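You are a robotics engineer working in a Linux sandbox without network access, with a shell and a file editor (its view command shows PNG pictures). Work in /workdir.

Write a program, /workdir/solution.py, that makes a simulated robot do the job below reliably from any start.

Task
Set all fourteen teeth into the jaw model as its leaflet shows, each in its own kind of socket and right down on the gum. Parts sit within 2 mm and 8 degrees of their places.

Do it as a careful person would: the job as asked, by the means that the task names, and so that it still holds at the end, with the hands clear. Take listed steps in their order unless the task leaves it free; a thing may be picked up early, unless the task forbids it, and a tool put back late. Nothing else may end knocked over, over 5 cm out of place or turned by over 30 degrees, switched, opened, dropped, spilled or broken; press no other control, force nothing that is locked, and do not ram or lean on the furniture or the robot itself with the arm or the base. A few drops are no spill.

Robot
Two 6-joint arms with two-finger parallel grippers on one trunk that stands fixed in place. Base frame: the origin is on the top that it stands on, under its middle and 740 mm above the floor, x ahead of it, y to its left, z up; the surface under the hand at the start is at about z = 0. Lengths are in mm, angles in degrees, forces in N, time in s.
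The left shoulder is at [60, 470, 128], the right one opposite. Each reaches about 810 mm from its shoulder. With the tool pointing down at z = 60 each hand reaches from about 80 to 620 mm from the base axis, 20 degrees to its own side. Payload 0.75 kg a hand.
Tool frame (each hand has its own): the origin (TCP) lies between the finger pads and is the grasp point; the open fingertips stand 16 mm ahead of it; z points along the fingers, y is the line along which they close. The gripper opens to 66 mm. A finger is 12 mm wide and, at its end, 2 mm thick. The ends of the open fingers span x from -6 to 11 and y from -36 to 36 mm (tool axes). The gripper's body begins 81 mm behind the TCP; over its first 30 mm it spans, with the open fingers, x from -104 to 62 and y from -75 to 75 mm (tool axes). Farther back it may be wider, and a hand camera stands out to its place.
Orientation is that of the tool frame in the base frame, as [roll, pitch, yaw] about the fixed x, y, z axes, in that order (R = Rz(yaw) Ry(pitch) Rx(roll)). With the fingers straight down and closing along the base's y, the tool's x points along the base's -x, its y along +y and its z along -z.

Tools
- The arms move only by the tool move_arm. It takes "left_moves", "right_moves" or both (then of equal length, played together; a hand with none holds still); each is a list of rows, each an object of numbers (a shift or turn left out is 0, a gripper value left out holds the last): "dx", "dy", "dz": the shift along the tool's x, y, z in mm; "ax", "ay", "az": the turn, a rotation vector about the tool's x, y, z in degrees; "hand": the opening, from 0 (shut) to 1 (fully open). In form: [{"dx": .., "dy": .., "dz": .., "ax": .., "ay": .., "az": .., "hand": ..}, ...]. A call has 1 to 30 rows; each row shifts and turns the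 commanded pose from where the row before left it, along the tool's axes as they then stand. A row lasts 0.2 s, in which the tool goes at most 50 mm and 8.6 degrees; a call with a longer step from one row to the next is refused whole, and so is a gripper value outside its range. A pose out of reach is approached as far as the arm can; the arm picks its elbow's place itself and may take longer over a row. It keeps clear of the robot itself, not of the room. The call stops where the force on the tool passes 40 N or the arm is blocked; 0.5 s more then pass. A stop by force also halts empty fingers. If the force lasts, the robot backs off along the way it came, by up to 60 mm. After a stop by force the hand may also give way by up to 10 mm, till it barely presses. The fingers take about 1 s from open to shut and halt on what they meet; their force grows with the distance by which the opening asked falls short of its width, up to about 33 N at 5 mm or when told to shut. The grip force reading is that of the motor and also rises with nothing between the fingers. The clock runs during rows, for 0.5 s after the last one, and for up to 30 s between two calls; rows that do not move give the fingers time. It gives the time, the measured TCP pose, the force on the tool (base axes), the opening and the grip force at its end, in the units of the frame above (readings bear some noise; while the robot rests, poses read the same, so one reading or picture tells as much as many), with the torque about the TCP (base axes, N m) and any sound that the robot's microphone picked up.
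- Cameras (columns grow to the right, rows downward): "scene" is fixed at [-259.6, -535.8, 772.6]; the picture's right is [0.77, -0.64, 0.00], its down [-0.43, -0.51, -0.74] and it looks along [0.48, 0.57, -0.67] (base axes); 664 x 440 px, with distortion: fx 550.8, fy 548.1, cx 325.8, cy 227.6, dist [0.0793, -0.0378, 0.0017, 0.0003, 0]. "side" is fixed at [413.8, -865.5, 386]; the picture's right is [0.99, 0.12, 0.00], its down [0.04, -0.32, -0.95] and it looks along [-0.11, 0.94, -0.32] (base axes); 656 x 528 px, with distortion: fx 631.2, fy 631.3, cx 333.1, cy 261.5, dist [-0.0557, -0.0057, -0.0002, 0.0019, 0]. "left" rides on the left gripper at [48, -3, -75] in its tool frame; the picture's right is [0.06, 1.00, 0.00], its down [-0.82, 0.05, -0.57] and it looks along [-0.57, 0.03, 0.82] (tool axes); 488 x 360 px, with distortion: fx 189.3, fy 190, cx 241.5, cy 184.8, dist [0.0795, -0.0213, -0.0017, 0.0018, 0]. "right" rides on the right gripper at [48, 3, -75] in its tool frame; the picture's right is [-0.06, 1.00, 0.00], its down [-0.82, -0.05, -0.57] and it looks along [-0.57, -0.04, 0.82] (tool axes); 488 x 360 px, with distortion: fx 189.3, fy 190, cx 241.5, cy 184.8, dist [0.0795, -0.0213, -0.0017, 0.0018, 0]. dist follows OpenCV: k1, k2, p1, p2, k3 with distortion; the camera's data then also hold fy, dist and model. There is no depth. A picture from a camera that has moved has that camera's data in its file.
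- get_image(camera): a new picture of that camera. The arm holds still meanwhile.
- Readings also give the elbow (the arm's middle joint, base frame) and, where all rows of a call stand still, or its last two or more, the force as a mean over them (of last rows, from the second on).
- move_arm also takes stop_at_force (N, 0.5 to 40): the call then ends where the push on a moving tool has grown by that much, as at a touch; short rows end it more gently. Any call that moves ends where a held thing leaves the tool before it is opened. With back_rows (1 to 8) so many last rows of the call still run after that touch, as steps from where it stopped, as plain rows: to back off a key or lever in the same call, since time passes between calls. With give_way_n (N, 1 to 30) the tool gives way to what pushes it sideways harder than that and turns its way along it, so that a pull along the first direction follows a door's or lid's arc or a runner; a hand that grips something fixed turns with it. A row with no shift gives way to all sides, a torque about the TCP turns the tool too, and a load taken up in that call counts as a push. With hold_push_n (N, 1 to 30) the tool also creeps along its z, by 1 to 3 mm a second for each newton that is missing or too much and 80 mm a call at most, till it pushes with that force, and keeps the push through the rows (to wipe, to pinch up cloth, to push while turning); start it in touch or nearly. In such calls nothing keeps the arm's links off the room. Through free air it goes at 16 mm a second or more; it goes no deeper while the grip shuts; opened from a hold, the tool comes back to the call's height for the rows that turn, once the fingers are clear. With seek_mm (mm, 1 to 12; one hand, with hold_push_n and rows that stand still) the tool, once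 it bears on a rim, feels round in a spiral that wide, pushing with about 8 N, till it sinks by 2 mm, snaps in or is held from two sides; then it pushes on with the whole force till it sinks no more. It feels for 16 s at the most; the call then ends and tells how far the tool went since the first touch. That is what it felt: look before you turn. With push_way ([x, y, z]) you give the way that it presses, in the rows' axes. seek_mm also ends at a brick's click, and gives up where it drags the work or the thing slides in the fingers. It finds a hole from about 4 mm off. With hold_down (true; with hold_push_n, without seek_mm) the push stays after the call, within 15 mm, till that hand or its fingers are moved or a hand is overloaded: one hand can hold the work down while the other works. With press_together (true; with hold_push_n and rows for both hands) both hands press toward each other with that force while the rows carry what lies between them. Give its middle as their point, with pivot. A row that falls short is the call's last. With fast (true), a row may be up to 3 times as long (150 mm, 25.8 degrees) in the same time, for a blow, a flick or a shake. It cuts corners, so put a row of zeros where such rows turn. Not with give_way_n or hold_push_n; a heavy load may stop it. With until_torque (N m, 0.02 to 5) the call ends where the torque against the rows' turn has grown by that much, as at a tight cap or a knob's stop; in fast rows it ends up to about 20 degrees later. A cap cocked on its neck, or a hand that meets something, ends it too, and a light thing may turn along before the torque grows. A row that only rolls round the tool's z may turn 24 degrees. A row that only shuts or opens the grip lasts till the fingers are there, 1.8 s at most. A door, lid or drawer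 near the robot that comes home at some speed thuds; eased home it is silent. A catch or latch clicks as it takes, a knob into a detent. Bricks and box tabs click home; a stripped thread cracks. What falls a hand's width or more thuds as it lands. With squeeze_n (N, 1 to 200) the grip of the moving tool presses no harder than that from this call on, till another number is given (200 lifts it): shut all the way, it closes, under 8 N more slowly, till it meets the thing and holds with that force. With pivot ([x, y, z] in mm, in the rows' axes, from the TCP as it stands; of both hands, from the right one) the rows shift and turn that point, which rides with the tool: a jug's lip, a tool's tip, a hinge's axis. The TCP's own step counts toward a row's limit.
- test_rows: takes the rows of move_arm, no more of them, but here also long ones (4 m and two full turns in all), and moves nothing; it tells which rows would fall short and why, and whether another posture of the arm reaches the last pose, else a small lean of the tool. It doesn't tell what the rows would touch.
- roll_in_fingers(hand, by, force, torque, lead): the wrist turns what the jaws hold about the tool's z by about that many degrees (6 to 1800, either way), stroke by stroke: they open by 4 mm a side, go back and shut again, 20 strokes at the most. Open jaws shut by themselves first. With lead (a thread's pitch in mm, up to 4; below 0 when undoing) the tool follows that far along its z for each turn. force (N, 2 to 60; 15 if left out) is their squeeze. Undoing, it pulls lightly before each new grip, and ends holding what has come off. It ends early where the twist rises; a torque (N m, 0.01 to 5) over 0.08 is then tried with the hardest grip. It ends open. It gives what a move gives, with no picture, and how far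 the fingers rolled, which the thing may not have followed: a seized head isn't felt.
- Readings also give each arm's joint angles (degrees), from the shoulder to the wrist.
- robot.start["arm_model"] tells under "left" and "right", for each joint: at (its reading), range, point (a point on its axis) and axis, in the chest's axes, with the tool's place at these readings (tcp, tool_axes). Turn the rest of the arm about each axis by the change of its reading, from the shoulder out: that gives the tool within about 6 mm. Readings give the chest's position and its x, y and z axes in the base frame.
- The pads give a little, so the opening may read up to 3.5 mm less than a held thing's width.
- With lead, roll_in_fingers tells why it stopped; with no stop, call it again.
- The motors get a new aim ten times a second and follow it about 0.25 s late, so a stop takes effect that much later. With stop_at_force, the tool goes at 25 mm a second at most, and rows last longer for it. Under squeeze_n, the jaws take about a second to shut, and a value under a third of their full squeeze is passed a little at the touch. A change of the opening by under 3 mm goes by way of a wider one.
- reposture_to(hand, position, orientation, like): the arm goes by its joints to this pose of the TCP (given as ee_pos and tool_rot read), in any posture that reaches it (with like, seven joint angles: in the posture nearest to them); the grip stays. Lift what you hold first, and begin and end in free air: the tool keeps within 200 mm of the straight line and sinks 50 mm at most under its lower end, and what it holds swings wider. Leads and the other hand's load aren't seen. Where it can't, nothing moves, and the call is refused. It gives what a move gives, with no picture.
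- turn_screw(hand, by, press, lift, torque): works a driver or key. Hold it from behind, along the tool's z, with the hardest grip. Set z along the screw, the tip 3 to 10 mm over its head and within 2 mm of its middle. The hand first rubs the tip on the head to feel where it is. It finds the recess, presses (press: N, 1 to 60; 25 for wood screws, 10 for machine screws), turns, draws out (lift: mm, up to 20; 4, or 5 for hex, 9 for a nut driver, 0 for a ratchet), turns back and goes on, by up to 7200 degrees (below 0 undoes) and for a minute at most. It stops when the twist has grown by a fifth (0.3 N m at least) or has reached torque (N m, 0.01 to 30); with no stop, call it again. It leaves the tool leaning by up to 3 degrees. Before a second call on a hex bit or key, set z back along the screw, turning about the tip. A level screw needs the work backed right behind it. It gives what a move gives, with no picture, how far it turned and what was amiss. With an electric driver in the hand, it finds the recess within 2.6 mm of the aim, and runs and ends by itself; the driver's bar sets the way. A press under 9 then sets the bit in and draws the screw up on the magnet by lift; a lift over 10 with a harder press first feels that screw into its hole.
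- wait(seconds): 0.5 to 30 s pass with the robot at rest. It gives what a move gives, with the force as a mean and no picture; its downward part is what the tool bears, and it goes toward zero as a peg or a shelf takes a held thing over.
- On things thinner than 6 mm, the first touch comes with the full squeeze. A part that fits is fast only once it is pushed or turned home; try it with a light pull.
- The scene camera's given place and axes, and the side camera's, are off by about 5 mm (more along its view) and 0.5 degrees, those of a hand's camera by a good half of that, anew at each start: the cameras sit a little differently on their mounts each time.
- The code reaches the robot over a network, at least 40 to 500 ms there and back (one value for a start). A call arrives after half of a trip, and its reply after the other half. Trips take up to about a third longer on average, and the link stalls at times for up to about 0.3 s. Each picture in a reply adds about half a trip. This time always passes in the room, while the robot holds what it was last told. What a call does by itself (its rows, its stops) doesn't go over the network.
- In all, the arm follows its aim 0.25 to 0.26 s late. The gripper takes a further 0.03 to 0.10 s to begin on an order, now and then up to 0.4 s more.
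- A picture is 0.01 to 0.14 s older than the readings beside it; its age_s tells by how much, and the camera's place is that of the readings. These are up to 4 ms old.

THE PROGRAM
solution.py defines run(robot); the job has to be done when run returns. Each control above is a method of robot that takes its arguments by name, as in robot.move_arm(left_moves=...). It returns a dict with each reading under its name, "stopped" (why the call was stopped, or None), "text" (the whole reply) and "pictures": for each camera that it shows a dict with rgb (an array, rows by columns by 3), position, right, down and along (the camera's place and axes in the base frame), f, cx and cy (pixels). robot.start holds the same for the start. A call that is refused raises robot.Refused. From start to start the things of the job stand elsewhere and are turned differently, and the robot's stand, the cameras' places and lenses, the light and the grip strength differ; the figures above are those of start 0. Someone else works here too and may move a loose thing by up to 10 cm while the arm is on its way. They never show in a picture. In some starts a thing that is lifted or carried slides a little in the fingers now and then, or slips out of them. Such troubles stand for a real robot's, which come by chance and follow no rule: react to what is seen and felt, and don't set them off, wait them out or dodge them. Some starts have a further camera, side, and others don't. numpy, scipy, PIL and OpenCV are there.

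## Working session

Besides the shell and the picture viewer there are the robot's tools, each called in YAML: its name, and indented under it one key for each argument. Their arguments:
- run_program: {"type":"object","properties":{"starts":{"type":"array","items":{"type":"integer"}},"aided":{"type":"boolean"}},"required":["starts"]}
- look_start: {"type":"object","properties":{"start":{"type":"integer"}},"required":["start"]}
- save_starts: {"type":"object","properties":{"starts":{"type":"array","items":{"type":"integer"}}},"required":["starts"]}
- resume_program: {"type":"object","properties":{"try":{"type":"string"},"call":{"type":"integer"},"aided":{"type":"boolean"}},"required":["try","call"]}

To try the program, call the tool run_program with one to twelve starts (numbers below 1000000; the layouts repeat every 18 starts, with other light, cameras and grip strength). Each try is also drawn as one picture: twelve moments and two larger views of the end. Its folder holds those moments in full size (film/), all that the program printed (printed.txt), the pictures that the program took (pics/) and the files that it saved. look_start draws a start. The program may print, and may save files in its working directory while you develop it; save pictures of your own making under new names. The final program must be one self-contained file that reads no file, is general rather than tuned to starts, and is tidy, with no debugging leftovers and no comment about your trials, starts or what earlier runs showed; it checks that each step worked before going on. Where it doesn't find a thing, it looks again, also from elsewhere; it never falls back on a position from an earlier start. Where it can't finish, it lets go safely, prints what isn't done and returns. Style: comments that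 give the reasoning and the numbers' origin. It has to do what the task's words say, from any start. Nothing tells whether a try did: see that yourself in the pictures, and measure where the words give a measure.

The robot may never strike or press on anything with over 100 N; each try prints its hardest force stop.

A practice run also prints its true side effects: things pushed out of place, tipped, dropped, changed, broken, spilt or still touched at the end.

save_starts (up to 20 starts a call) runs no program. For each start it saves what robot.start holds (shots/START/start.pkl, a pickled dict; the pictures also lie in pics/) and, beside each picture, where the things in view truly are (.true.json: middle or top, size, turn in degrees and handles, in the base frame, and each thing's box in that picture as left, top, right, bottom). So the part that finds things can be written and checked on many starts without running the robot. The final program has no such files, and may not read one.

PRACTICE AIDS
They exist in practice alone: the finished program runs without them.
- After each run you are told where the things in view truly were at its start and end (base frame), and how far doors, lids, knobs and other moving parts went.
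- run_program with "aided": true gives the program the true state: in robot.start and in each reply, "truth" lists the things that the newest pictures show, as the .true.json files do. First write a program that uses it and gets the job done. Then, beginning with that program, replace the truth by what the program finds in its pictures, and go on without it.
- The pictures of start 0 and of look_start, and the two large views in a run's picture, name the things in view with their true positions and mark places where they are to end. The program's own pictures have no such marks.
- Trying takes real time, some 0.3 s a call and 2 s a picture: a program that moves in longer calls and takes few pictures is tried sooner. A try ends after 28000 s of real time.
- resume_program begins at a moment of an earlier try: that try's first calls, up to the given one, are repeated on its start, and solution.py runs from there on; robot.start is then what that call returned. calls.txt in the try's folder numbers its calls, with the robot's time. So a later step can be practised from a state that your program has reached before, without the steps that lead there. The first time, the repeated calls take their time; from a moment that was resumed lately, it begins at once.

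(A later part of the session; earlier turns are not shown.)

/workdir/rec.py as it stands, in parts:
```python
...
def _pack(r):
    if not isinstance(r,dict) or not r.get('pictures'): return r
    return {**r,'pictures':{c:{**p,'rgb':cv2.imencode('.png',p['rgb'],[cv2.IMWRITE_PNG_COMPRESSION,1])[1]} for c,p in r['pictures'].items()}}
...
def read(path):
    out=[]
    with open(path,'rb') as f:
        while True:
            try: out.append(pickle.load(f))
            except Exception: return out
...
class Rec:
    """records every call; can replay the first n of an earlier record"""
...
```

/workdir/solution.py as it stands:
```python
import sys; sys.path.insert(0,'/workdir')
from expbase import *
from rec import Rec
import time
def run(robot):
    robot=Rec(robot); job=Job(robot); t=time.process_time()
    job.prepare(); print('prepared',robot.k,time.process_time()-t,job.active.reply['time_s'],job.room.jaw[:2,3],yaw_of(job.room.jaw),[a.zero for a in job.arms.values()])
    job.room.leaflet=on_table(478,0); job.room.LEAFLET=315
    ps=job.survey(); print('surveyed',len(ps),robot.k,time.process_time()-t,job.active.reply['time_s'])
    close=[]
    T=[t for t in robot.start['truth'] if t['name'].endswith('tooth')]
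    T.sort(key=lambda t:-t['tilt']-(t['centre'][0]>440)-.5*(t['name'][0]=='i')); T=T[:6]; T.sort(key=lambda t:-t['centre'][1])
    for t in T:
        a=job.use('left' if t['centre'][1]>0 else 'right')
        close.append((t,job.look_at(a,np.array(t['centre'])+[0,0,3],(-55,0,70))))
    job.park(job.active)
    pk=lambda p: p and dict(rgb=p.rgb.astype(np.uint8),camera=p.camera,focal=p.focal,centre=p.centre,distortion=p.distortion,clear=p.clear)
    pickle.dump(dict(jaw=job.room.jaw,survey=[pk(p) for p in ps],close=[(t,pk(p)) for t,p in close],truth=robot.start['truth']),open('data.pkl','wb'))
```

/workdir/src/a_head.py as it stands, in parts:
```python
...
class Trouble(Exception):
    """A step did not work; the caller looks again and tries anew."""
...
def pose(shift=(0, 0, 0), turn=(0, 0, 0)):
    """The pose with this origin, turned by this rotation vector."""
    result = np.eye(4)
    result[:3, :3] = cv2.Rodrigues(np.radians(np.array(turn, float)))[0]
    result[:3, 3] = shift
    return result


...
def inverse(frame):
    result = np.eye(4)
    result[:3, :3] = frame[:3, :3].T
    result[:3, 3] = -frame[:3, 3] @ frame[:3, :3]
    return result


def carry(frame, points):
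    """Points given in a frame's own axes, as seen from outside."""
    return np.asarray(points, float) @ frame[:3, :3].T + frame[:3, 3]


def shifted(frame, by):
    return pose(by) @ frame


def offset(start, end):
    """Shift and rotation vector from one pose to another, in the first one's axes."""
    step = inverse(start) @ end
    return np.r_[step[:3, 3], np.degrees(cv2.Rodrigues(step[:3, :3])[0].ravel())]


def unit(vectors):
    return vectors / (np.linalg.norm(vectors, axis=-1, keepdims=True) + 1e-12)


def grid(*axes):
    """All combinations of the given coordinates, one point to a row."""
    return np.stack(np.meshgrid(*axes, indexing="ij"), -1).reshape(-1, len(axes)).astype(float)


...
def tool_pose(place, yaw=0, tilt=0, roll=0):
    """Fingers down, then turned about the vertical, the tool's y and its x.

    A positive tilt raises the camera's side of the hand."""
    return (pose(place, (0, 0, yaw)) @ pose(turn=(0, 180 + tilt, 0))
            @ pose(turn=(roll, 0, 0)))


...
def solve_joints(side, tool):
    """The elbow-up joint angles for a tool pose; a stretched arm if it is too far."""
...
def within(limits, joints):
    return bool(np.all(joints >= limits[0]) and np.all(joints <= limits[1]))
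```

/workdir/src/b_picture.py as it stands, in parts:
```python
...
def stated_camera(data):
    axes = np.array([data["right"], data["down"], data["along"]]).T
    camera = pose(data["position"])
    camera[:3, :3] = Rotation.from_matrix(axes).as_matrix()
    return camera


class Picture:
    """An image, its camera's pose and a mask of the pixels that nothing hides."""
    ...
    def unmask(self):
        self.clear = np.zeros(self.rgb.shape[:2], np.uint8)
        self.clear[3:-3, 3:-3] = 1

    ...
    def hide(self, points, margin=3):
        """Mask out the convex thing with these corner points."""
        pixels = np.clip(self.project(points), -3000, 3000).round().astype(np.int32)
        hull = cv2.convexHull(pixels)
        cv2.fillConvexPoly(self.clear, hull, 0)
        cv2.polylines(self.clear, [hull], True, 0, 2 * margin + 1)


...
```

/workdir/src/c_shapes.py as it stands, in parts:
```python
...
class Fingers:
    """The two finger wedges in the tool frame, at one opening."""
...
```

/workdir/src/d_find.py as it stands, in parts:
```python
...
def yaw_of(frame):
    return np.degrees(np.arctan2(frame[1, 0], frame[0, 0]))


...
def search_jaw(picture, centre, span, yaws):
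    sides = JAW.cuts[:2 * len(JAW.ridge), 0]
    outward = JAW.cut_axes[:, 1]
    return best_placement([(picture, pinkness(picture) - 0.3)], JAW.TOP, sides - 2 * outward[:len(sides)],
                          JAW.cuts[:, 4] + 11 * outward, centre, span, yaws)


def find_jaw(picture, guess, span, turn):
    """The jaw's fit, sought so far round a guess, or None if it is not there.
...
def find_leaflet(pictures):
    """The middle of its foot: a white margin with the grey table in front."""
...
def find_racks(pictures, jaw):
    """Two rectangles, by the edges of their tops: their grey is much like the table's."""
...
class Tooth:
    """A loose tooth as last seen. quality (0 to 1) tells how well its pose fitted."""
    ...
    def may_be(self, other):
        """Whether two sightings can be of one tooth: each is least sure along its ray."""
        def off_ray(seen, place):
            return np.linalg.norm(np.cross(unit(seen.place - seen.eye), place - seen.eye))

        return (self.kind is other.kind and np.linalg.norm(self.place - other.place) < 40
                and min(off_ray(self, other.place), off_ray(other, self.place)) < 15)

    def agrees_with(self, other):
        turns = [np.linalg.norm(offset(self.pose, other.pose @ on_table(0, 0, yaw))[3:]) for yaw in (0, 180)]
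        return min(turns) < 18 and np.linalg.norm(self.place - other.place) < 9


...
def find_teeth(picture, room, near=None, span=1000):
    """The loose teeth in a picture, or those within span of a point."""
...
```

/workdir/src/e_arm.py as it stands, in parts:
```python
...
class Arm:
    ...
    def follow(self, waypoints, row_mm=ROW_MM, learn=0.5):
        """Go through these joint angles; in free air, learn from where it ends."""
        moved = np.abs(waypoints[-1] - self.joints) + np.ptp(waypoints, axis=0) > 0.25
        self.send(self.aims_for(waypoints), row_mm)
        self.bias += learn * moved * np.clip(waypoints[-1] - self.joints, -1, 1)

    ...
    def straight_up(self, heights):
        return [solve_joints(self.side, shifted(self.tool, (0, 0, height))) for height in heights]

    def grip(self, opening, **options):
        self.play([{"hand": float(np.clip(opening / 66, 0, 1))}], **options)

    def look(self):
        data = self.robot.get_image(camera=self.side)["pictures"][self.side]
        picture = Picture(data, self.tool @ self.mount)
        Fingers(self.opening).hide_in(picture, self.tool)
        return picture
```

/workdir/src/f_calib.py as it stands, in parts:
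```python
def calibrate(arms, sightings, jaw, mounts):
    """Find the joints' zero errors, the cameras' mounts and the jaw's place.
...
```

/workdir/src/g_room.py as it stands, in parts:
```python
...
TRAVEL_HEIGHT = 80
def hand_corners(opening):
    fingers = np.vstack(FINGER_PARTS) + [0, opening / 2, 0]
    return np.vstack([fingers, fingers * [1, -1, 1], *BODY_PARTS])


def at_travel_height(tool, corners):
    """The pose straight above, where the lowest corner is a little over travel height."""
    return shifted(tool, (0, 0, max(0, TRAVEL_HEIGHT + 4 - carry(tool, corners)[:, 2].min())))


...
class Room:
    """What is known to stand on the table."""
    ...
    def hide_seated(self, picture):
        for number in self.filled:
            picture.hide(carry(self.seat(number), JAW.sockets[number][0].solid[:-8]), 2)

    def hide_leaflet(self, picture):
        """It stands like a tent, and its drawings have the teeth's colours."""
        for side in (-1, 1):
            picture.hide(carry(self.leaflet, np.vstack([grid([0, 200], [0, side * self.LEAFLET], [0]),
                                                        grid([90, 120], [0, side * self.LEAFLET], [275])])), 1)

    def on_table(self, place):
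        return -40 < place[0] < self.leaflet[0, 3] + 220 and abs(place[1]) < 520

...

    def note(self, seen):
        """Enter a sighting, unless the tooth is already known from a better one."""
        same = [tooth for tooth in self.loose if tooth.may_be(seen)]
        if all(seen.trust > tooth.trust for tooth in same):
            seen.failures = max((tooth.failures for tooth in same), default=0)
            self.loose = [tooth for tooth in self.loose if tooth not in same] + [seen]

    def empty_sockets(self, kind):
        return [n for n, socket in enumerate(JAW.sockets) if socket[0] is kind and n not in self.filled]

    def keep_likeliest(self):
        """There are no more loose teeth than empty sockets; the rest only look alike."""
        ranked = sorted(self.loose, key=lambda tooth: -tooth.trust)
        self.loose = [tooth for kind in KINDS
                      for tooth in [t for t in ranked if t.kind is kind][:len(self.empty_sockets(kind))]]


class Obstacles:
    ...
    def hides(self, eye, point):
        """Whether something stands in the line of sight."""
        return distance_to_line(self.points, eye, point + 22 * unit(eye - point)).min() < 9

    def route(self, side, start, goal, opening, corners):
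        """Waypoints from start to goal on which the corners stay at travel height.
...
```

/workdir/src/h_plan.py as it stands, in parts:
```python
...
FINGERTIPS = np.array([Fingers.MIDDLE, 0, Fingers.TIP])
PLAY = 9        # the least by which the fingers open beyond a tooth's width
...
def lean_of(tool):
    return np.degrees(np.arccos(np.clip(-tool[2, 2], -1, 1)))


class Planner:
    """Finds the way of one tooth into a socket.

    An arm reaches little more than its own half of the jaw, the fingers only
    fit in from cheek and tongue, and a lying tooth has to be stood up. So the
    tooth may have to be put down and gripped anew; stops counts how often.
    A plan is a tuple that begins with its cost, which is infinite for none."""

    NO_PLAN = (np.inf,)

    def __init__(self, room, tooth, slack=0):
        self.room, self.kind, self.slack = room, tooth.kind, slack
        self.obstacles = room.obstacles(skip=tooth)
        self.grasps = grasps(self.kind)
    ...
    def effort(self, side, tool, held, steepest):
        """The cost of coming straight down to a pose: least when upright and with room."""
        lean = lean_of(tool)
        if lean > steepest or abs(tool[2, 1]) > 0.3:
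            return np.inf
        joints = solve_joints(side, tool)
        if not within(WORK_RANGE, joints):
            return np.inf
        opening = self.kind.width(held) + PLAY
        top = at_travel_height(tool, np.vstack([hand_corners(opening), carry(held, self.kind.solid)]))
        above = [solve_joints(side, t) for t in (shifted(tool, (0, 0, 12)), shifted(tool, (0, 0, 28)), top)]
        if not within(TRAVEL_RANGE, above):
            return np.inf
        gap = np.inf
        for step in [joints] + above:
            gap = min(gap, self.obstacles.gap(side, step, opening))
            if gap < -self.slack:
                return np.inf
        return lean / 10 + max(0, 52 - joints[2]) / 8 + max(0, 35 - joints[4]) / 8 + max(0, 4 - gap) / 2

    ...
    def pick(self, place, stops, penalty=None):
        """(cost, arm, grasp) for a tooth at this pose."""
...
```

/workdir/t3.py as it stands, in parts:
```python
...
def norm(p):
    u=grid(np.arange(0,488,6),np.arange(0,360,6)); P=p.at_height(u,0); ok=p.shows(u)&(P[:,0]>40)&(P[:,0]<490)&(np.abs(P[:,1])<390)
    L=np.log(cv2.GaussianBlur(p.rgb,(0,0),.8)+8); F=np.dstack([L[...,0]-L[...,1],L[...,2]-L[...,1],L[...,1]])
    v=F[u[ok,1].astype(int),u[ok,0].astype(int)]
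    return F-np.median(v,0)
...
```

```bash
cd /workdir; cp -r src src_old1; cat > src/j_job.py <<'EOF'
# ------------------------------------------------------------------ the job

class Job:
    # Out of the other arm's way, and high over whatever stands at the table's ends.
    PARK = {"left": (230, 455, 200), "right": (230, -455, 200)}
    # Six views an arm cover its half of the table; y counts outward.
    VIEWS = ((300, 110), (110, 110), (160, 270), (330, 310), (480, 290), (440, 90))

    def __init__(self, robot):
        self.robot = robot
        self.arms = {side: Arm(robot, side) for side in SHOULDER}
        self.active = None      # the arm that is out over the table
        self.load = None        # what its fingers hold
        self.room = Room(on_table(300, 0))
        self.dice = np.random.default_rng(0)
        self.lost_at = None     # where a tooth was last seen before it went missing
        self.failed = []        # arm and tool pose of grips that did not work

    # ---- getting about

    def corners(self, arm):
        corners = hand_corners(arm.opening)
        if self.load and arm is self.active:
            corners = np.vstack([corners, carry(self.load.held, self.load.kind.solid)])
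        return corners

    def rise(self, arm):
        """Straight up to travel height, and a little more, as the arm then sags."""
        height = TRAVEL_HEIGHT - carry(arm.tool, self.corners(arm))[:, 2].min()
        if height > 4:
            arm.follow(arm.straight_up(np.linspace(0, height + 10, 5)[1:]), row_mm=20, learn=0)

    def travel(self, arm, tool, obstacles=None):
        """Go to a pose at travel height; False if there is no way."""
        obstacles = obstacles or self.room.obstacles()
        way = obstacles.route(arm.side, arm.joints, solve_joints(arm.side, tool), arm.opening, self.corners(arm))
        if way:
            arm.follow(way)
        return bool(way)

    def hover(self, arm, tool):
        if not self.travel(arm, at_travel_height(tool, self.corners(arm))):
            raise Trouble(f"the {arm.side} arm finds no way there")

    def park(self, arm):
        self.rise(arm)
        self.hover(arm, tool_pose(self.PARK[arm.side]))

    def use(self, side):
        if self.active and self.active.side != side:
            self.park(self.active)
        self.active = self.arms[side]
        return self.active

    def look_at(self, arm, point, spot, vary=0, skip=None, slant=0):
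        """A picture taken with the point at this spot of the tool frame, or None.

        The nearest upright posture is preferred; vary brings in others. slant
        is the least angle between the line of sight and the vertical."""
        if arm.opening < 60:
            arm.grip(66)
        obstacles, corners = self.room.obstacles(), self.corners(arm)
        in_the_way = self.room.obstacles(skip)
        views = []
        for turn in grid(np.arange(0, 360, 20), [-30, -15, 0, 15, 30], [-20, 0, 20]):
            tool = at_travel_height(tool_pose(point, *turn) @ pose(-np.array(spot)), corners)
            joints = solve_joints(arm.side, tool)
            if within(WORK_RANGE, joints):
                steep = unit((tool @ arm.mount)[:3, 3] - point)[2] > np.cos(np.radians(slant))
                cost = np.abs(joints - arm.joints).max() / 3 + np.linalg.norm(turn[1:]) + 200 * steep
                views.append((cost + vary * self.dice.uniform(0, 100), tool, joints))
        for _, tool, joints in sorted(views, key=lambda view: view[0]):
            if (obstacles.gap(arm.side, joints, arm.opening) > 8
                    and not in_the_way.hides((tool @ arm.mount)[:3, 3], point)
                    and self.travel(arm, tool, obstacles)):
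                return arm.look()
        return None

    def sides_for(self, point):
        """Both arms, the one on the point's side first."""
        return ("left", "right") if point[1] > 0 else ("right", "left")

    # ---- getting ready

    def measure_mount(self, arm):
        """The camera's true pose on the hand, from where it sees the fingers."""
        picture = arm.look()
        picture.unmask()
        fit = Fit(picture, Fingers(arm.opening), arm.tool, (4, 4, 4, 0.35, 0.35, 0.35),
                  (20, 20, 12, 8, 4, 2, 2), pivot=picture.camera)
        log('mount', fit.share)  #dbg
        if fit.share > 0.7:
            arm.mount = inverse(fit.pose) @ picture.camera
        return fit.share > 0.7

    def overview(self):
        """The scene camera's picture, with both arms out of it, and the jaw's rough pose there."""
        if self.active:
            self.park(self.active)
            self.active = None
        data = self.robot.get_image(camera="scene")["pictures"]["scene"]
        picture = Picture(data, stated_camera(data))
        return picture, search_jaw(picture, (300, 0), 260, np.arange(0, 360, 3))[1]

    def calibrate_arms(self, mounts):
        """Each arm looks at the jaw from six postures. Returns the pictures."""
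        sightings, pictures = [], []
        for side in self.arms:
            arm, count = self.use(side), 0
            for _ in range(12):
                spot = self.dice.uniform((-40, -35, 75), (15, 35, 140))
                picture = self.look_at(arm, self.room.jaw[:3, 3] + [0, 0, 45], spot, vary=3)
                fit = picture and find_jaw(picture, self.room.jaw, 50, 12)
                log(side, fit and (round(fit.share, 2), round(fit.count), offset(self.room.jaw, fit.pose)))  #dbg
                if fit:
                    sightings.append((arm, arm.read, inverse(fit.pose) @ picture.camera))
                    pictures.append(picture)
                    self.room.jaw = calibrate(list(mounts), sightings, self.room.jaw, mounts)
                    count += 1
                if count == 6:
                    break
            if count < 4:
                raise Trouble(f"the {side} camera hardly sees the jaw")
        for picture, (_, _, camera) in zip(pictures, sightings):
            picture.camera = self.room.jaw @ camera
        return pictures

    def prepare(self):
        """Calibrate cameras and arms, and place the leaflet."""
        for arm in self.arms.values():
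            self.park(arm)
            # The black fingers show against the table, but not against every part of it.
            for shift in ((-60, 0, 0), (40, 0, 30), None):
                if self.measure_mount(arm) or not shift:
                    break
                self.hover(arm, shifted(arm.tool, shift))
        mounts = {arm: arm.mount for arm in self.arms.values()}
        _, before = self.overview()
        self.room = Room(before)
        pictures = self.calibrate_arms(mounts)
        scene, after = self.overview()
        moved = offset(before, after)
        log('scene jaw moved', moved)  #dbg
        if np.linalg.norm(moved[:2]) > 5 or abs(moved[5]) > 4:
            raise Trouble("the jaw was moved during the calibration")
        self.room.leaflet = find_leaflet(pictures + [scene])
        log('leaflet', self.room.leaflet[:2, 3], yaw_of(self.room.leaflet))  #dbg

    def survey(self, vary=0):
        """Look over the whole table and list anew what is on it."""
        room, pictures = self.room, []
        for side in sorted(self.arms, key=lambda side: self.arms[side] is not self.active):
            arm, outward = self.use(side), np.sign(SHOULDER[side][1])
            for x, y in self.VIEWS:
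                point = np.array([x, outward * y, 45]) + vary * self.dice.uniform(-40, 40, 3) * [1, 1, 0]
                pictures.append(self.look_at(arm, point, (-10, 0, 130), vary))
        pictures = [picture for picture in pictures if picture]
        room.leaflet = find_leaflet(pictures)
        for picture in pictures:
            room.hide_leaflet(picture)
        room.racks = find_racks(copy.deepcopy(pictures), room.jaw)
        room.loose = []
        for picture in pictures:
            for tooth in find_teeth(picture, room):
                room.note(tooth)
        room.keep_likeliest()
        log('survey', len(pictures), 'leaflet', room.leaflet[:2, 3], yaw_of(room.leaflet), [(t.kind.name[0], *t.place[:2].round().astype(int).tolist(), round(float(t.quality), 2)) for t in room.loose])  #dbg

    def search(self, point):
        """Look round the place where a tooth went missing, and in the jaw."""
        for side in self.sides_for(point):
            arm = self.use(side)
            pictures = [self.look_at(arm, np.r_[point[:2], 45], (-10, 0, 130), vary) for vary in (0, 2)]
            for picture in filter(None, pictures):
                for tooth in find_teeth(picture, self.room, point, 200):
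                    self.room.note(tooth)
            if any(pictures):
                return

    # ---- taking a tooth

    def examine(self, tooth):
        """Look at a tooth from near by until its pose is sure, and return it as seen."""
        room, sightings, looks = self.room, [], 0
        for side in self.sides_for(tooth.place):
            while looks < 4 and (sightings or looks < 2):
                # Seen too steeply, a molar's crown hides its root.
                picture = self.look_at(self.use(side), tooth.place, (-55, 0, 70), looks > 0, tooth, slant=33)
                if not picture:
                    break
                looks += 1
                found = find_teeth(picture, room, tooth.place, 90)
                seen = min((other for other in found if other.kind is tooth.kind and other.quality > 0.75
                            and np.linalg.norm(other.place - tooth.place) < 30),
                           key=lambda other: np.linalg.norm(other.place - tooth.place), default=None)
                log(' examine', side, tooth.place, seen and (seen.place, round(seen.quality, 2), 'tilt', round(180 - lean_of(seen.pose))), 'others', len(found))  #dbg
                for other in found:
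                    if other is not seen:
                        room.note(other, keep=tooth)
                if seen and ((seen.upright and seen.quality > 0.88)
                             or any(seen.agrees_with(other) for other in sightings)):
                    seen.failures = tooth.failures
                    room.loose[room.loose.index(tooth)] = seen
                    return seen
                sightings += [seen] if seen else []
        if not sightings:
            room.loose.remove(tooth)
            self.lost_at = tooth.place
        raise Trouble(f"the {tooth.kind.name} at {tooth.place.round()} is {'unclear' if sightings else 'gone'}")

    def penalty(self, side, tool):
        """A grip that failed is not tried again while there is another."""
        return 4 * sum(side == failed_side and np.linalg.norm(offset(tool, failed)) < 12
                       for failed_side, failed in self.failed)

    def fetch(self, tooth):
        tooth.failures += 1
        tooth = self.examine(tooth)
        planner = Planner(self.room, tooth, slack=min(tooth.failures - 1, 3))
        for stops in range(3):
            cost, *plan = planner.pick(tooth.pose, stops, self.penalty)
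            if plan:
                side, grasp = plan
                log(' plan', stops, round(cost, 1), side, 'lean', round(lean_of(tooth.pose @ grasp)))  #dbg
                self.failed.append((side, tooth.pose @ grasp))
                self.pick_up(self.use(side), tooth, grasp)
                self.failed.pop()
                return
        raise Trouble(f"no grip fits the {tooth.kind.name} at {tooth.place.round()}")

    def pick_up(self, arm, tooth, grasp):
        kind, width = tooth.kind, tooth.kind.width(inverse(grasp))
        obstacles = self.room.obstacles(skip=tooth)
        way = [solve_joints(arm.side, shifted(tooth.pose @ grasp, (0, 0, z))) for z in (0, 12, 28)]
        arm.grip(width + next((play for play in (16, 12)
                               if all(obstacles.gap(arm.side, q, width + play) > 0 for q in way)), PLAY))
        self.hover(arm, tooth.pose @ grasp)

        # A first stroke ends over the tooth. It teaches the arm its friction in
        # this posture, and the picture from there shares the errors of the grip.
        tool = tooth.pose @ grasp
        above = shifted(tool, (0, 0, max(38, 56 - carry(tool, FINGERTIPS)[2])))
        arm.follow(arm.stroke(above, FINGERTIPS, 25), learn=0.7)
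        picture = arm.look()
        self.room.hide_seated(picture)
        spread = (5, 5, 1.2, 1, 1, 3) if tooth.upright else (5, 5, 1.2, 3, 3, 3)
        fit = max((Fit(picture, kind, shifted(tooth.pose, shift), spread, (8, 6, 4, 3, 2, 2),
                       pivot=pose(tooth.place + shift)) for shift in grid([-6, 0, 6], [-6, 0, 6], [0])),
                  key=lambda fit: fit.share)
        log(' hover', round(fit.share, 2), round(fit.count), offset(pose(tooth.place), pose(carry(fit.pose, kind.belly)))[:3], fit.change[3:])  #dbg
        if fit.share < 0.65 or fit.count < 20:
            raise Trouble(f"the {kind.name} is not where it was seen")
        tooth.pose = fit.pose

        tool = tooth.pose @ grasp
        tool = shifted(tool, (0, 0, max(0, 1.5 - carry(tool, hand_corners(arm.opening))[:, 2].min())))
        arm.follow(arm.stroke(tool, FINGERTIPS, 30), learn=0.3)
        miss = carry(arm.tool, FINGERTIPS) - carry(tool, FINGERTIPS)
        if miss[2] > 5 or np.linalg.norm(miss[:2]) > 5:
            raise Trouble(f"the fingers came down {miss.round()} mm off the {kind.name}")
        arm.grip(0)
        log(' grip', miss, arm.opening, round(width, 1))  #dbg
        # The pads give, so a held tooth reads about 2 mm narrower than it is.
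        if abs(arm.opening - (width - 2)) > 3.5:
            arm.grip(width + PLAY)
            raise Trouble(f"the fingers missed the {kind.name}")
        self.room.loose.remove(tooth)
        self.load = Load(tooth, inverse(arm.tool) @ tooth.pose)
        self.rise(arm)
        self.see_load(arm)

    # ---- setting it

    def see_load(self, arm):
        """Measure how the tooth sits in the fingers; returns the picture with it masked out."""
        picture = arm.look()
        self.load.measure(picture, arm.tool)
        picture.hide(carry(arm.tool @ self.load.held, self.load.kind.solid))
        return picture

    def deliver(self):
        """Take the held tooth to a socket, or else to where it can be gripped anew."""
        arm, load = self.active, self.load
        load.tries += 1
        # A little more is allowed than when the grip was chosen, as no grip is exact.
        planner = Planner(self.room, load.tooth, slack=2 + min(load.tooth.failures - 1, 3))
        for stops in (0, 1, 2, -1) if load.tries <= 2 and load.clear else (1, -1):
            cost, *plan = planner.deliver(arm.side, load.held, stops)
            if plan:
                number, place = plan
                log(' deliver', stops, round(cost, 1), number, place[:3, 3])  #dbg
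                return self.put_down(arm, place) if number is None else self.insert(arm, number, place)
        raise Trouble(f"there is no room for the {load.kind.name}")

    def let_go(self, arm):
        arm.grip(self.load.kind.width(self.load.held) + PLAY - 1)
        self.load = None
        self.rise(arm)

    def put_down(self, arm, place):
        load = self.load
        self.hover(arm, place @ inverse(load.held))
        belly = carry(place, load.kind.belly)
        for other in find_teeth(self.see_load(arm), self.room, belly, 60):
            self.room.note(other)
        if any(np.linalg.norm(other.place - belly) < 32 for other in self.room.loose):
            raise Trouble("the place for the tooth is taken")
        foot, tool = carry(load.held, (0, 0, 0)), place @ inverse(load.held)
        arm.follow(arm.stroke(shifted(tool, (0, 0, 12)), foot, 25), learn=0.7)
        # The table's height is known to 2 mm, so the push goes a little farther.
        arm.push(arm.stroke(tool, foot, 16), foot, 3)
        tooth = Tooth(load.kind, arm.tool @ load.held, 0.7, (arm.tool @ arm.mount)[:3, 3])
        tooth.failures = load.tooth.failures - 1
        log(' put down', offset(place, tooth.pose), arm.force)  #dbg
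        self.room.loose.append(tooth)
        self.next = tooth
        self.let_go(arm)

    def sight_socket(self, arm, socket, mouth, rough=False):
        """The socket's mouth and the tooth, measured in one picture so that its errors cancel."""
        room, picture = self.room, self.see_load(arm)
        if not self.load.clear:
            raise Trouble(f"the {self.load.kind.name} is not seen well in the fingers")
        room.hide_seated(picture)
        spread, reaches = (((4, 4, 2, 0.6, 0.6, 1.2), (10, 8, 6, 4, 3, 2, 2)) if rough
                           else ((2, 2, 1, 0.4, 0.4, 0.6), (6, 4, 3, 2, 2)))
        fit = Fit(picture, JAW, mouth @ inverse(socket), spread, reaches, pivot=mouth)
        log(' jaw', round(fit.share, 2), round(fit.count), fit.change, fit.doubt[:3])  #dbg
        if fit.share < 0.65 or fit.count < 40:
            self.find_jaw_again(picture)
            raise Trouble("the jaw is not where it was")
        mouth = fit.pose @ socket
        room.jaw = on_table(*mouth[:2, 3], yaw_of(mouth), JAW.TOP) @ inverse(socket)
        return mouth

    def find_jaw_again(self, picture):
        """The jaw is loose and may have been moved, by 100 mm at most."""
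        fit = find_jaw(picture, self.room.jaw, 110, 30)
        jaw = fit.pose if fit else self.load and self.overview_with_load()
        log(' jaw again', fit and fit.share, offset(self.room.jaw, jaw))  #dbg
        self.room.jaw = on_table(*jaw[:2, 3], yaw_of(jaw))

    def overview_with_load(self):
        arm = self.active
        _, jaw = self.overview()
        self.active = arm
        return jaw

    def insert(self, arm, number, socket):
        load, room = self.load, self.room

        def stroke(height, rise):
            return arm.stroke(shifted(mouth, (0, 0, height)) @ inverse(load.held), load.held[:3, 3], rise)

        def root():
            return offset(mouth, arm.tool @ load.held)

        mouth = room.jaw @ socket
        self.hover(arm, mouth @ inverse(load.held))
        mouth = self.sight_socket(arm, socket, mouth, rough=True)
        arm.follow(stroke(8, 25), learn=0.7)
        for _ in range(4):
            mouth = self.sight_socket(arm, socket, mouth)
            # The chamfers take up 2 mm. The stroke is rehearsed until it ends well within that.
            for _ in range(3):
                arm.follow(stroke(5, 16), learn=0.5)
                log('  rehearse', root())  #dbg
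                if np.linalg.norm(root()[:2]) < 1:
                    break
            arm.push(stroke(0, 16), load.held[:3, 3], 7)
            log('  push', root(), arm.force, '' if root()[2] < -3.5 else 'MISS')  #dbg
            if root()[2] < -3.5:
                break
            arm.follow(arm.straight_up([6, 12]), row_mm=8, learn=0)
        else:
            raise Trouble(f"the {load.kind.name} does not go into its socket")

        for push in (3, 6):
            rest = max(JAW.DEPTH - 1 + root()[2], 0)
            arm.push(arm.straight_up(-rest * np.array([0.25, 0.5, 0.75, 1])), load.held[:3, 3], push)
            log('  home', root(), arm.force)  #dbg
            if root()[2] < 3 - JAW.DEPTH:
                break
        if root()[2] > -8:
            raise Trouble(f"the {load.kind.name} sticks in its socket")
        room.filled.add(number)
        self.let_go(arm)
        event('seated', number=number, socket=socket, mouth=mouth, held=load.held, side=arm.side); arm.look()  #dbg

    # ---- the whole job

    def choose(self, kind):
        """Teeth that were put down come first, then those far out, which one arm alone reaches."""
        teeth = [tooth for tooth in self.room.loose if tooth.kind is kind]
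        teeth = sorted(teeth, key=lambda tooth: -tooth.trust)[:len(self.room.empty_sockets(kind))]
        return min(teeth, default=None, key=lambda tooth: (
            tooth.failures, tooth is not getattr(self, 'next', None), -abs(tooth.place[1] - self.room.jaw[1, 3])))

    def step(self, kind):
        """Do the next thing toward filling the sockets of one kind."""
        arm = self.active
        if self.load and arm.opening < 0.6 * self.load.kind.width(self.load.held):
            print(f"The {self.load.kind.name} has slipped out of the fingers.")
            self.load, self.lost_at = None, arm.tool[:3, 3]
        if arm:
            self.rise(arm)
        if self.load:
            return self.deliver()
        if self.lost_at is not None:
            point, self.lost_at = self.lost_at, None
            return self.search(point)
        tooth = self.choose(kind)
        log('==', kind.name, tooth and tooth.place, 't', arm and arm.reply['time_s'])  #dbg
        if tooth:
            return self.fetch(tooth)
        self.survey(vary=1)

    def work(self):
        for _ in range(4):
            try:
                self.prepare()
                self.survey()
                break
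            except Trouble as trouble:
                print(f"Starting over: {trouble}.")
        else:
            return
        for kind in KINDS:
            for _ in range(10 * len(self.room.empty_sockets(kind))):
                if not self.room.empty_sockets(kind):
                    break
                try:
                    self.step(kind)
                except Trouble as trouble:
                    print(f"Trying again: {trouble}.")
        self.park(self.active)


def run(robot):
    Job(robot).work()
EOF
cat > src/i_load.py <<'EOF'
class Load:
    """A tooth in the fingers; held is its pose in the tool frame."""

    def __init__(self, tooth, held):
        self.tooth, self.kind = tooth, tooth.kind
        self.tries = 0          # to deliver it
        self.clear = True       # whether its last picture showed it well
        # The flat pads centre the tooth and turn it square to themselves.
        belly = carry(held, self.kind.belly) * [1, 0, 1]
        across = held[:3, np.abs(held[1, :3]).argmax()]
        square = pose(turn=np.degrees(np.cross(across * np.sign(across[1]), [0, 1, 0])))
        self.held = self.gripped = pose(belly) @ square @ pose(-held[:3, 3]) @ held @ pose(-self.kind.belly)

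    def measure(self, picture, tool):
        """Fit the tooth anew: it can slide in the fingers, and pivot between their pads."""
        whole = copy.copy(picture)
        whole.unmask()

        def fitted(shift=(0, 0, 0), pitch=0):
            pivot = pose(carry(self.gripped, self.kind.belly))
            guess = pose(shift) @ pivot @ pose(turn=(0, pitch, 0)) @ inverse(pivot) @ self.gripped
            return Fit(whole, self.kind, tool @ guess, (1.2, 0.8, 1.2, 1.5, 4, 2.5), (4, 3, 2, 2),
                       pivot=tool @ pose(shift) @ pivot)

        fit = max((fitted(pitch=pitch) for pitch in (0, -6, 6)), key=lambda fit: fit.share)
        if fit.share < 0.8:
            other = max((fitted((x, 0, z), pitch) for x, z, pitch in
                         grid([-4, 0, 4], [0, 5], [-55, -40, -25, -12, 0, 12, 25, 40, 55])),
                        key=lambda fit: fit.share)
            log('  alt', round(fit.share, 2), round(other.share, 2), offset(self.gripped, inverse(tool) @ other.pose))  #dbg
            if other.share > fit.share + 0.08:
                fit, self.gripped = other, inverse(tool) @ other.pose
        self.held, self.clear = inverse(tool) @ fit.pose, fit.share > 0.6
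        log(' inhand', round(fit.share, 2), round(fit.count), offset(self.gripped, self.held))  #dbg


EOF
python - <<'EOF'
import re
p='/workdir/src/g_room.py'; s=open(p).read()
s=s.replace('''    def note(self, seen):
        """Enter a sighting, unless the tooth is already known from a better one."""
        same = [tooth for tooth in self.loose if tooth.may_be(seen)]
        if all(seen.trust > tooth.trust for tooth in same):''','''    def note(self, seen, keep=None):
        """Enter a sighting, unless the tooth is already known from a better one."""
        same = [tooth for tooth in self.loose if tooth.may_be(seen)]
        if all(seen.trust > tooth.trust and tooth is not keep for tooth in same):''')
open(p,'w').write(s)
p='/workdir/src/h_plan.py'; s=open(p).read()
s=s.replace('''        if lean > steepest or abs(tool[2, 1]) > 0.3:
            return np.inf
        joints = solve_joints(side, tool)
        if not within(WORK_RANGE, joints):
            return np.inf
        opening = self.kind.width(held) + PLAY
''','''        if lean > steepest + 2 * self.slack or abs(tool[2, 1]) > 0.3:
            return np.inf
        joints = solve_joints(side, tool)
        if not within(WORK_RANGE + [[-self.slack], [self.slack / 2]], joints):
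            return np.inf
        width = self.kind.width(held)
        opening = width + PLAY
''')
s=s.replace('''        gap = np.inf
        for step in [joints] + above:
            gap = min(gap, self.obstacles.gap(side, step, opening))
''','''        gap = np.inf
        for step, jaws in [(step, opening) for step in [joints] + above] + [(joints, width - 1)]:
            gap = min(gap, self.obstacles.gap(side, step, jaws))
''')
open(p,'w').write(s)
EOF
cat > expbase.py <<'EOF'
import glob as _g, os as _o
_src=''.join(open(n).read() for n in sorted(_g.glob(_o.environ.get('SRC','/workdir/src')+'/*.py')))
exec(compile(_src,'/tmp/all_src.py','exec')); open('/tmp/all_src.py','w').write(_src)
import pickle
np.set_printoptions(precision=2,suppress=True,linewidth=200,legacy='1.25')
class DBG: out=None; robot=None; events=[]
def log(*a):
    k=DBG.robot.k if DBG.robot else 0
    print(f'[{k}]',*a,file=DBG.out,flush=True)
def event(name,**kw): DBG.events.append((name,DBG.robot.k if DBG.robot else 0,kw))
EOF
cat > dev_solution.py <<'EOF'
import sys; sys.path.insert(0,'/workdir')
import expbase as E, pickle, time, traceback
from rec import Rec
def run(robot):
    robot=Rec(robot); E.DBG.robot=robot; E.DBG.out=open('log.txt','w'); E.DBG.events=[]; t=time.process_time(); said=[]
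    def pr(*a): E.log('PRINT',*a); said.append(' '.join(map(str,a)))
    E.print=lambda *a,**k: print(*a,**k) if 'file' in k else pr(*a)
    open('src.txt','w').write(E._src)
    try: E.run(robot)
    except Exception: traceback.print_exc(file=E.DBG.out); print(traceback.format_exc()[-400:])
    finally: pickle.dump(E.DBG.events,open('events.pkl','wb')); E.DBG.out.flush()
    print('calls',robot.k,'cpu',round(time.process_time()-t),'misses',open('log.txt').read().count('MISS'),'troubles',len(said)); print('\n'.join(s[:110] for s in said[:6]))
EOF
cp dev_solution.py solution.py; python -c "import expbase"; df -h /workdir | tail -1; du -sh runs
```

```text
/dev/vda        252G  2.7G   79G   4% /
1010M	runs
```

run_program:
  starts: [4,5]
  aided: true

```text
start 4: the program ran to its end; ended at 744 s after 429 calls; force stops 0; side effects: none; picture: runs/013_start4/film.png
truly, at the start (base frame, mm): jaw model base middle [304.0, -8.0, 19.0], turned -92.0 degrees; incisor tooth middle [172.0, -168.0, 23.0], turned 146.0 degrees; incisor tooth middle [430.0, -104.0, 23.0], turned -112.0 degrees; canine tooth middle [246.0, -303.0, 25.0], turned 37.0 degrees; premolar tooth middle [169.0, 249.0, 21.0], turned -155.0 degrees; premolar tooth middle [461.0, 268.0, 21.0], turned 171.0 degrees; molar tooth middle [146.0, 52.0, 21.0], turned 160.0 degrees; molar tooth middle [302.0, 306.0, 21.0], turned 174.0 degrees; incisor tooth middle [328.0, -290.0, 23.0], turned 152.0 degrees; incisor tooth middle [367.0, 323.0, 23.0], turned 33.0 degrees; canine tooth middle [437.0, -161.0, 25.0], turned -62.0 degrees; premolar tooth middle [104.0, -41.0, 21.0], turned -8.0 degrees; premolar tooth middle [448.0, -24.0, 21.0], turned 169.0 degrees; molar tooth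 middle [468.0, -211.0, 21.0], turned -130.0 degrees; molar tooth middle [446.0, 139.0, 21.0], turned -156.0 degrees; tooth rack middle [310.0, -190.0, 11.0], turned -90.0 degrees
truly, at the end (base frame, mm): jaw model base middle [304.0, -8.0, 19.0], turned -92.0 degrees; incisor tooth middle [246.0, -31.0, 58.0], turned 123.0 degrees; incisor tooth middle [241.0, 3.0, 42.0], turned -102.0 degrees; canine tooth middle [260.0, 34.0, 44.0], turned 43.0 degrees; premolar tooth middle [278.0, 47.0, 40.0], turned 31.0 degrees; premolar tooth middle [275.0, -61.0, 40.0], turned 147.0 degrees; molar tooth middle [350.0, -85.0, 40.0], turned -5.0 degrees; molar tooth middle [323.0, 63.0, 40.0], turned 11.0 degrees; incisor tooth middle [248.0, 20.0, 42.0], turned -121.0 degrees; incisor tooth middle [240.0, -14.0, 42.0], turned -80.0 degrees; canine tooth middle [258.0, -47.0, 44.0], turned -46.0 degrees; premolar tooth middle [293.0, -71.0, 40.0], turned -24.0 degrees; premolar tooth middle [298.0, 56.0, 40.0], turned -159.0 degrees; molar tooth middle [318.0, -80.0, 40.0], turned 166.0 degrees; molar tooth middle [355.0, 66.0, 40.0], turned 1.0 degrees; cooling fan middle [245.0, -405.0, 30.0], turned 0.0 degrees
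calls 429 cpu 26 misses 10 troubles 1
Trying again: the molar does not go into its socket.

start 5: the program ran to its end; ended at 889 s after 524 calls; force stops 0; side effects: none; picture: runs/013_start5/film.png
truly, at the start (base frame, mm): jaw model base middle [303.0, 10.0, 19.0], turned -90.0 degrees; incisor tooth middle [345.0, -332.0, 23.0], turned 115.0 degrees; incisor tooth middle [119.0, -66.0, 23.0], turned 24.0 degrees; canine tooth middle [146.0, 57.0, 25.0], turned 121.0 degrees; premolar tooth middle [138.0, 153.0, 21.0], turned 107.0 degrees; premolar tooth middle [471.0, 172.0, 21.0], turned 129.0 degrees; molar tooth middle [455.0, 245.0, 21.0], turned -70.0 degrees; molar tooth middle [454.0, -40.0, 21.0], turned 157.0 degrees; incisor tooth middle [444.0, -104.0, 23.0], turned 80.0 degrees; incisor tooth middle [367.0, 377.0, 23.0], turned 75.0 degrees; canine tooth middle [182.0, -97.0, 25.0], turned -151.0 degrees; premolar tooth middle [326.0, -291.0, 21.0], turned 162.0 degrees; premolar tooth middle [449.0, 40.0, 21.0], turned -178.0 degrees; molar tooth middle [413.0, -283.0, 21.0], turned 66.0 degrees; molar tooth middle [447.0, 110.0, 21.0], turned 119.0 degrees; driver module middle [355.0, -405.0, 21.0], turned 0.0 degrees
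truly, at the end (base frame, mm): jaw model base middle [303.0, 10.0, 19.0], turned -90.0 degrees; incisor tooth middle [246.0, -16.0, 42.0], turned -61.0 degrees; incisor tooth middle [240.0, 1.0, 42.0], turned -79.0 degrees; canine tooth middle [258.0, -31.0, 44.0], turned 135.0 degrees; premolar tooth middle [295.0, 73.0, 40.0], turned 22.0 degrees; premolar tooth middle [275.0, 64.0, 40.0], turned 32.0 degrees; molar tooth middle [320.0, 82.0, 40.0], turned 14.0 degrees; molar tooth middle [351.0, -66.0, 40.0], turned 179.0 degrees; incisor tooth middle [246.0, 35.0, 42.0], turned 61.0 degrees; incisor tooth middle [240.0, 19.0, 42.0], turned 79.0 degrees; canine tooth middle [258.0, 51.0, 44.0], turned -135.0 degrees; premolar tooth middle [275.0, -44.0, 40.0], turned 148.0 degrees; premolar tooth middle [294.0, -54.0, 40.0], turned 158.0 degrees; molar tooth middle [320.0, -61.0, 40.0], turned -13.0 degrees; molar tooth middle [352.0, 85.0, 40.0], turned -177.0 degrees; cooling fan middle [245.0, -405.0, 30.0], turned 0.0 degrees
calls 524 cpu 27 misses 25 troubles 4
Trying again: the molar does not go into its socket.
Trying again: the molar does not go into its socket.
Trying again: the molar does not go into its socket.
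Trying again: the molar does not go into its socket.
```

```bash
cd /workdir; grep -n "== incisor" runs/013_start4/log.txt; awk '/== incisor/{f=1} f' runs/013_start4/log.txt | cut -c1-150 | head -100
```

```text
214:[324] == incisor [361.74 327.51  24.58] t 568.2
237:[356] == incisor [ 331.64 -286.24   25.09] t 621.6
253:[378] == incisor [ 174.26 -167.52   24.61] t 659.7
278:[407] == incisor [429.29 -98.75  24.82] t 708.7
[324] == incisor [361.74 327.51  24.58] t 568.2
[328]  examine left [361.74 327.51  24.58] (array([364.37, 325.73,  22.69]), 0.86, 'tilt', 1) others 1
[330]  examine left [361.74 327.51  24.58] (array([363.11, 326.93,  24.27]), 0.9, 'tilt', 1) others 1
[330]  plan 0 0.1 left lean 1
[334]  hover 0.99 71 [-0.81 -0.17  0.99] [0.37 0.49 2.39]
[336]  grip [ 0.15 -0.43  0.09] 15.2 17.0
[338]  inhand 0.85 90 [ 0.68  0.21 -0.42  0.47  0.07  1.68]
[338]  deliver 0 0.0 0 [  8.84 -65.02  37.  ]
[340]  inhand 0.85 91 [ 0.78  0.2  -0.15  0.41 -0.45  1.24]
[340]  jaw 0.91 123 [-0.08 -0.07  0.83  0.03 -0.04 -0.12] [0.11 0.07 0.46]
[342]  inhand 0.86 93 [ 0.62  0.15 -0.26  0.42 -0.12  1.6 ]
[342]  jaw 0.89 99 [ 0.53 -0.05  0.2   0.21 -0.   -0.05] [0.1  0.07 0.31]
[343]   rehearse [-1.18  0.83  0.74  0.1   0.46 -0.31]
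[344]   rehearse [ 1.14  1.25  7.26  0.28 -0.06 -0.09]
[345]   rehearse [-0.82  0.59  3.59  0.08  0.16 -0.21]
[346]   push [ 0.12 -0.01 -3.17 -0.33 -0.01  0.05] [-2.4  6.7  2.3] MISS
[348]  inhand 0.81 92 [-1.07 -0.06 -0.59  0.07  3.82 -0.03]
[348]  jaw 0.88 88 [-0.6  -0.04  0.03  0.2   0.07 -0.07] [0.1  0.08 0.38]
[349]   rehearse [-1.61 -1.08  0.18 -0.2   0.47 -0.03]
[350]   rehearse [-0.32  1.13  9.59  0.17 -0.24  0.03]
[351]   rehearse [ 0.57  0.68  6.69  0.08 -0.14  0.02]
[352]   push [-0.41  0.26 -6.31 -0.33  0.08  0.22] [-0.8  2.   2.8] 
[353]   home [  0.39   0.04 -16.37  -0.29  -0.42  -0.23] [-1.3 -1.1  5.9]
[356] == incisor [ 331.64 -286.24   25.09] t 621.6
[360]  examine right [ 331.64 -286.24   25.09] (array([ 331.99, -285.52,   24.16]), 0.96, 'tilt', 1) others 1
[360]  plan 0 1.2 right lean 1
[364]  hover 0.94 63 [-1.14 -0.56  1.22] [ 0.21  0.26 -0.32]
[366]  grip [-0.88  1.63  0.68] 15.2 17.0
[368]  inhand 0.82 78 [ 0.44 -0.35 -1.17 -1.18  0.03 -1.05]
[368]  deliver 0 0.9 3 [-25.46 -58.81  37.  ]
[370]   alt 0.67 0.68 [ 1.52 -0.52 -5.02 -1.78  7.03 -1.84]
[370]  inhand 0.67 65 [ 0.36 -0.45 -1.77 -1.8   2.91 -1.56]
[370]  jaw 0.94 150 [-0.58 -0.43  0.28  0.04  0.1   0.14] [0.1  0.08 0.36]
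[372]   alt 0.75 0.74 [-0.3  -0.1   0.12 -0.13  1.58  0.19]
[372]  inhand 0.75 73 [-0.26 -0.11 -0.01 -0.1   1.82  0.11]
[372]  jaw 0.91 108 [-0.27  0.3   0.42 -0.22 -0.17  0.05] [0.1  0.08 0.32]
[373]   rehearse [-0.59 -0.25  3.5  -0.12  0.08  0.04]
[374]   push [ 0.86 -0.21 -5.49 -0.31  0.07 -0.13] [-1.6 -1.9  3.2] 
[375]   home [  0.99  -0.2  -16.67  -0.29  -0.13  -0.08] [-0.7 -3.4  7.8]
[378] == incisor [ 174.26 -167.52   24.61] t 659.7
[381]  examine right [ 174.26 -167.52   24.61] (array([ 174.18, -165.92,   24.87]), 0.95, 'tilt', 1) others 1
[381]  plan 0 1.2 right lean 1
[385]  hover 0.86 55 [-2.74 -1.21 -0.  ] [ 0.52 -0.35  1.28]
[387]  grip [ 0.89 -0.06 -0.49] 15.2 17.0
[389]  inhand 0.89 87 [ 0.98 -0.15  0.31 -0.64 -0.02 -1.8 ]
[389]  deliver 0 1.8 2 [ 25.46 -58.81  37.  ]
[391]   alt 0.66 0.76 [ 0.68  0.03 -0.08 -0.21  1.71 -0.61]
[391]  inhand 0.76 77 [0. 0. 0. 0. 0. 0.]
[391]  jaw 0.94 120 [-0.95 -0.47  0.13 -0.21  0.13 -0.02] [0.26 0.09 0.41]
[393]   alt 0.6 0.69 [ 5.32  0.13  0.81  0.19 -4.79 -2.3 ]
[393]  inhand 0.69 65 [0. 0. 0. 0. 0. 0.]
[393]  jaw 0.85 71 [ 0.47  0.15 -0.06 -0.06 -0.12  0.09] [0.55 0.13 0.37]
[394]   rehearse [ 0.99 -0.66  6.69  0.02 -0.08  0.15]
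[395]   rehearse [ 0.53 -0.22  4.11 -0.2   0.1   0.17]
[396]   push [ 1.13 -0.    0.14 -0.38 -0.04 -0.09] [-2.7 -5.5 11.2] MISS
[398]   alt 0.5 0.7 [ 4.51  0.36 -6.41  0.53 -4.04 -2.07]
[398]  inhand 0.7 58 [0. 0. 0. 0. 0. 0.]
[398]  jaw 0.92 76 [ 0.09 -0.05 -0.06 -0.04  0.03  0.03] [0.55 0.14 0.38]
[399]   rehearse [ 2.57  1.71  5.87 -0.24 -0.22  0.13]
[400]   rehearse [ 2.69  1.12  4.51  0.15 -0.15  0.38]
[401]   rehearse [ 2.74  1.72  3.73  0.06 -0.18  0.19]
[402]   push [ 2.18  1.91 -6.52  0.23  0.14  0.5 ] [-2.6 -2.7  1.6] 
[403]   home [ 3.09  0.31 -7.18 -0.71 -0.3   0.36] [-3.2 -3.6 18. ]
[404]   home [ 9.22 -0.74 -8.8  -1.72 -0.96  0.72] [-2.4  2.7 17.7]
[407] == incisor [429.29 -98.75  24.82] t 708.7
[410]  examine right [429.29 -98.75  24.82] (array([429.61, -97.72,  24.5 ]), 0.94, 'tilt', 0) others 1
[410]  plan 0 1.5 right lean 0
[414]  hover 0.98 66 [-0.35  0.08  0.9 ] [-0.29 -0.34  0.39]
[416]  grip [0.06 0.73 0.61] 15.2 17.0
[418]  inhand 0.87 85 [ 0.64 -0.04 -1.07 -0.28  0.21 -0.64]
[418]  deliver 0 1.3 1 [ -8.84 -65.02  37.  ]
[420]  inhand 0.82 80 [ 0.59 -0.08 -1.08 -0.23  0.72 -1.63]
[420]  jaw 0.87 95 [ 0.33 -0.18  0.3  -0.18  0.09 -0.18] [0.27 0.12 0.73]
[422]  inhand 0.82 79 [ 0.86  0.1  -1.2   0.16 -0.16 -1.3 ]
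[422]  jaw 0.82 72 [ 0.13  0.72 -0.25 -0.15 -0.18 -0.15] [0.34 0.14 0.57]
[423]   rehearse [ 0.44 -0.21  6.36  0.03 -0.37 -0.13]
[424]   push [ 1.07 -0.7  -4.17 -0.11  0.23  0.3 ] [-0.1  0.3  3. ] 
[425]   home [  1.44  -0.66 -17.59  -0.11   0.43   0.34] [-0.7 -0.6  6.7]
```

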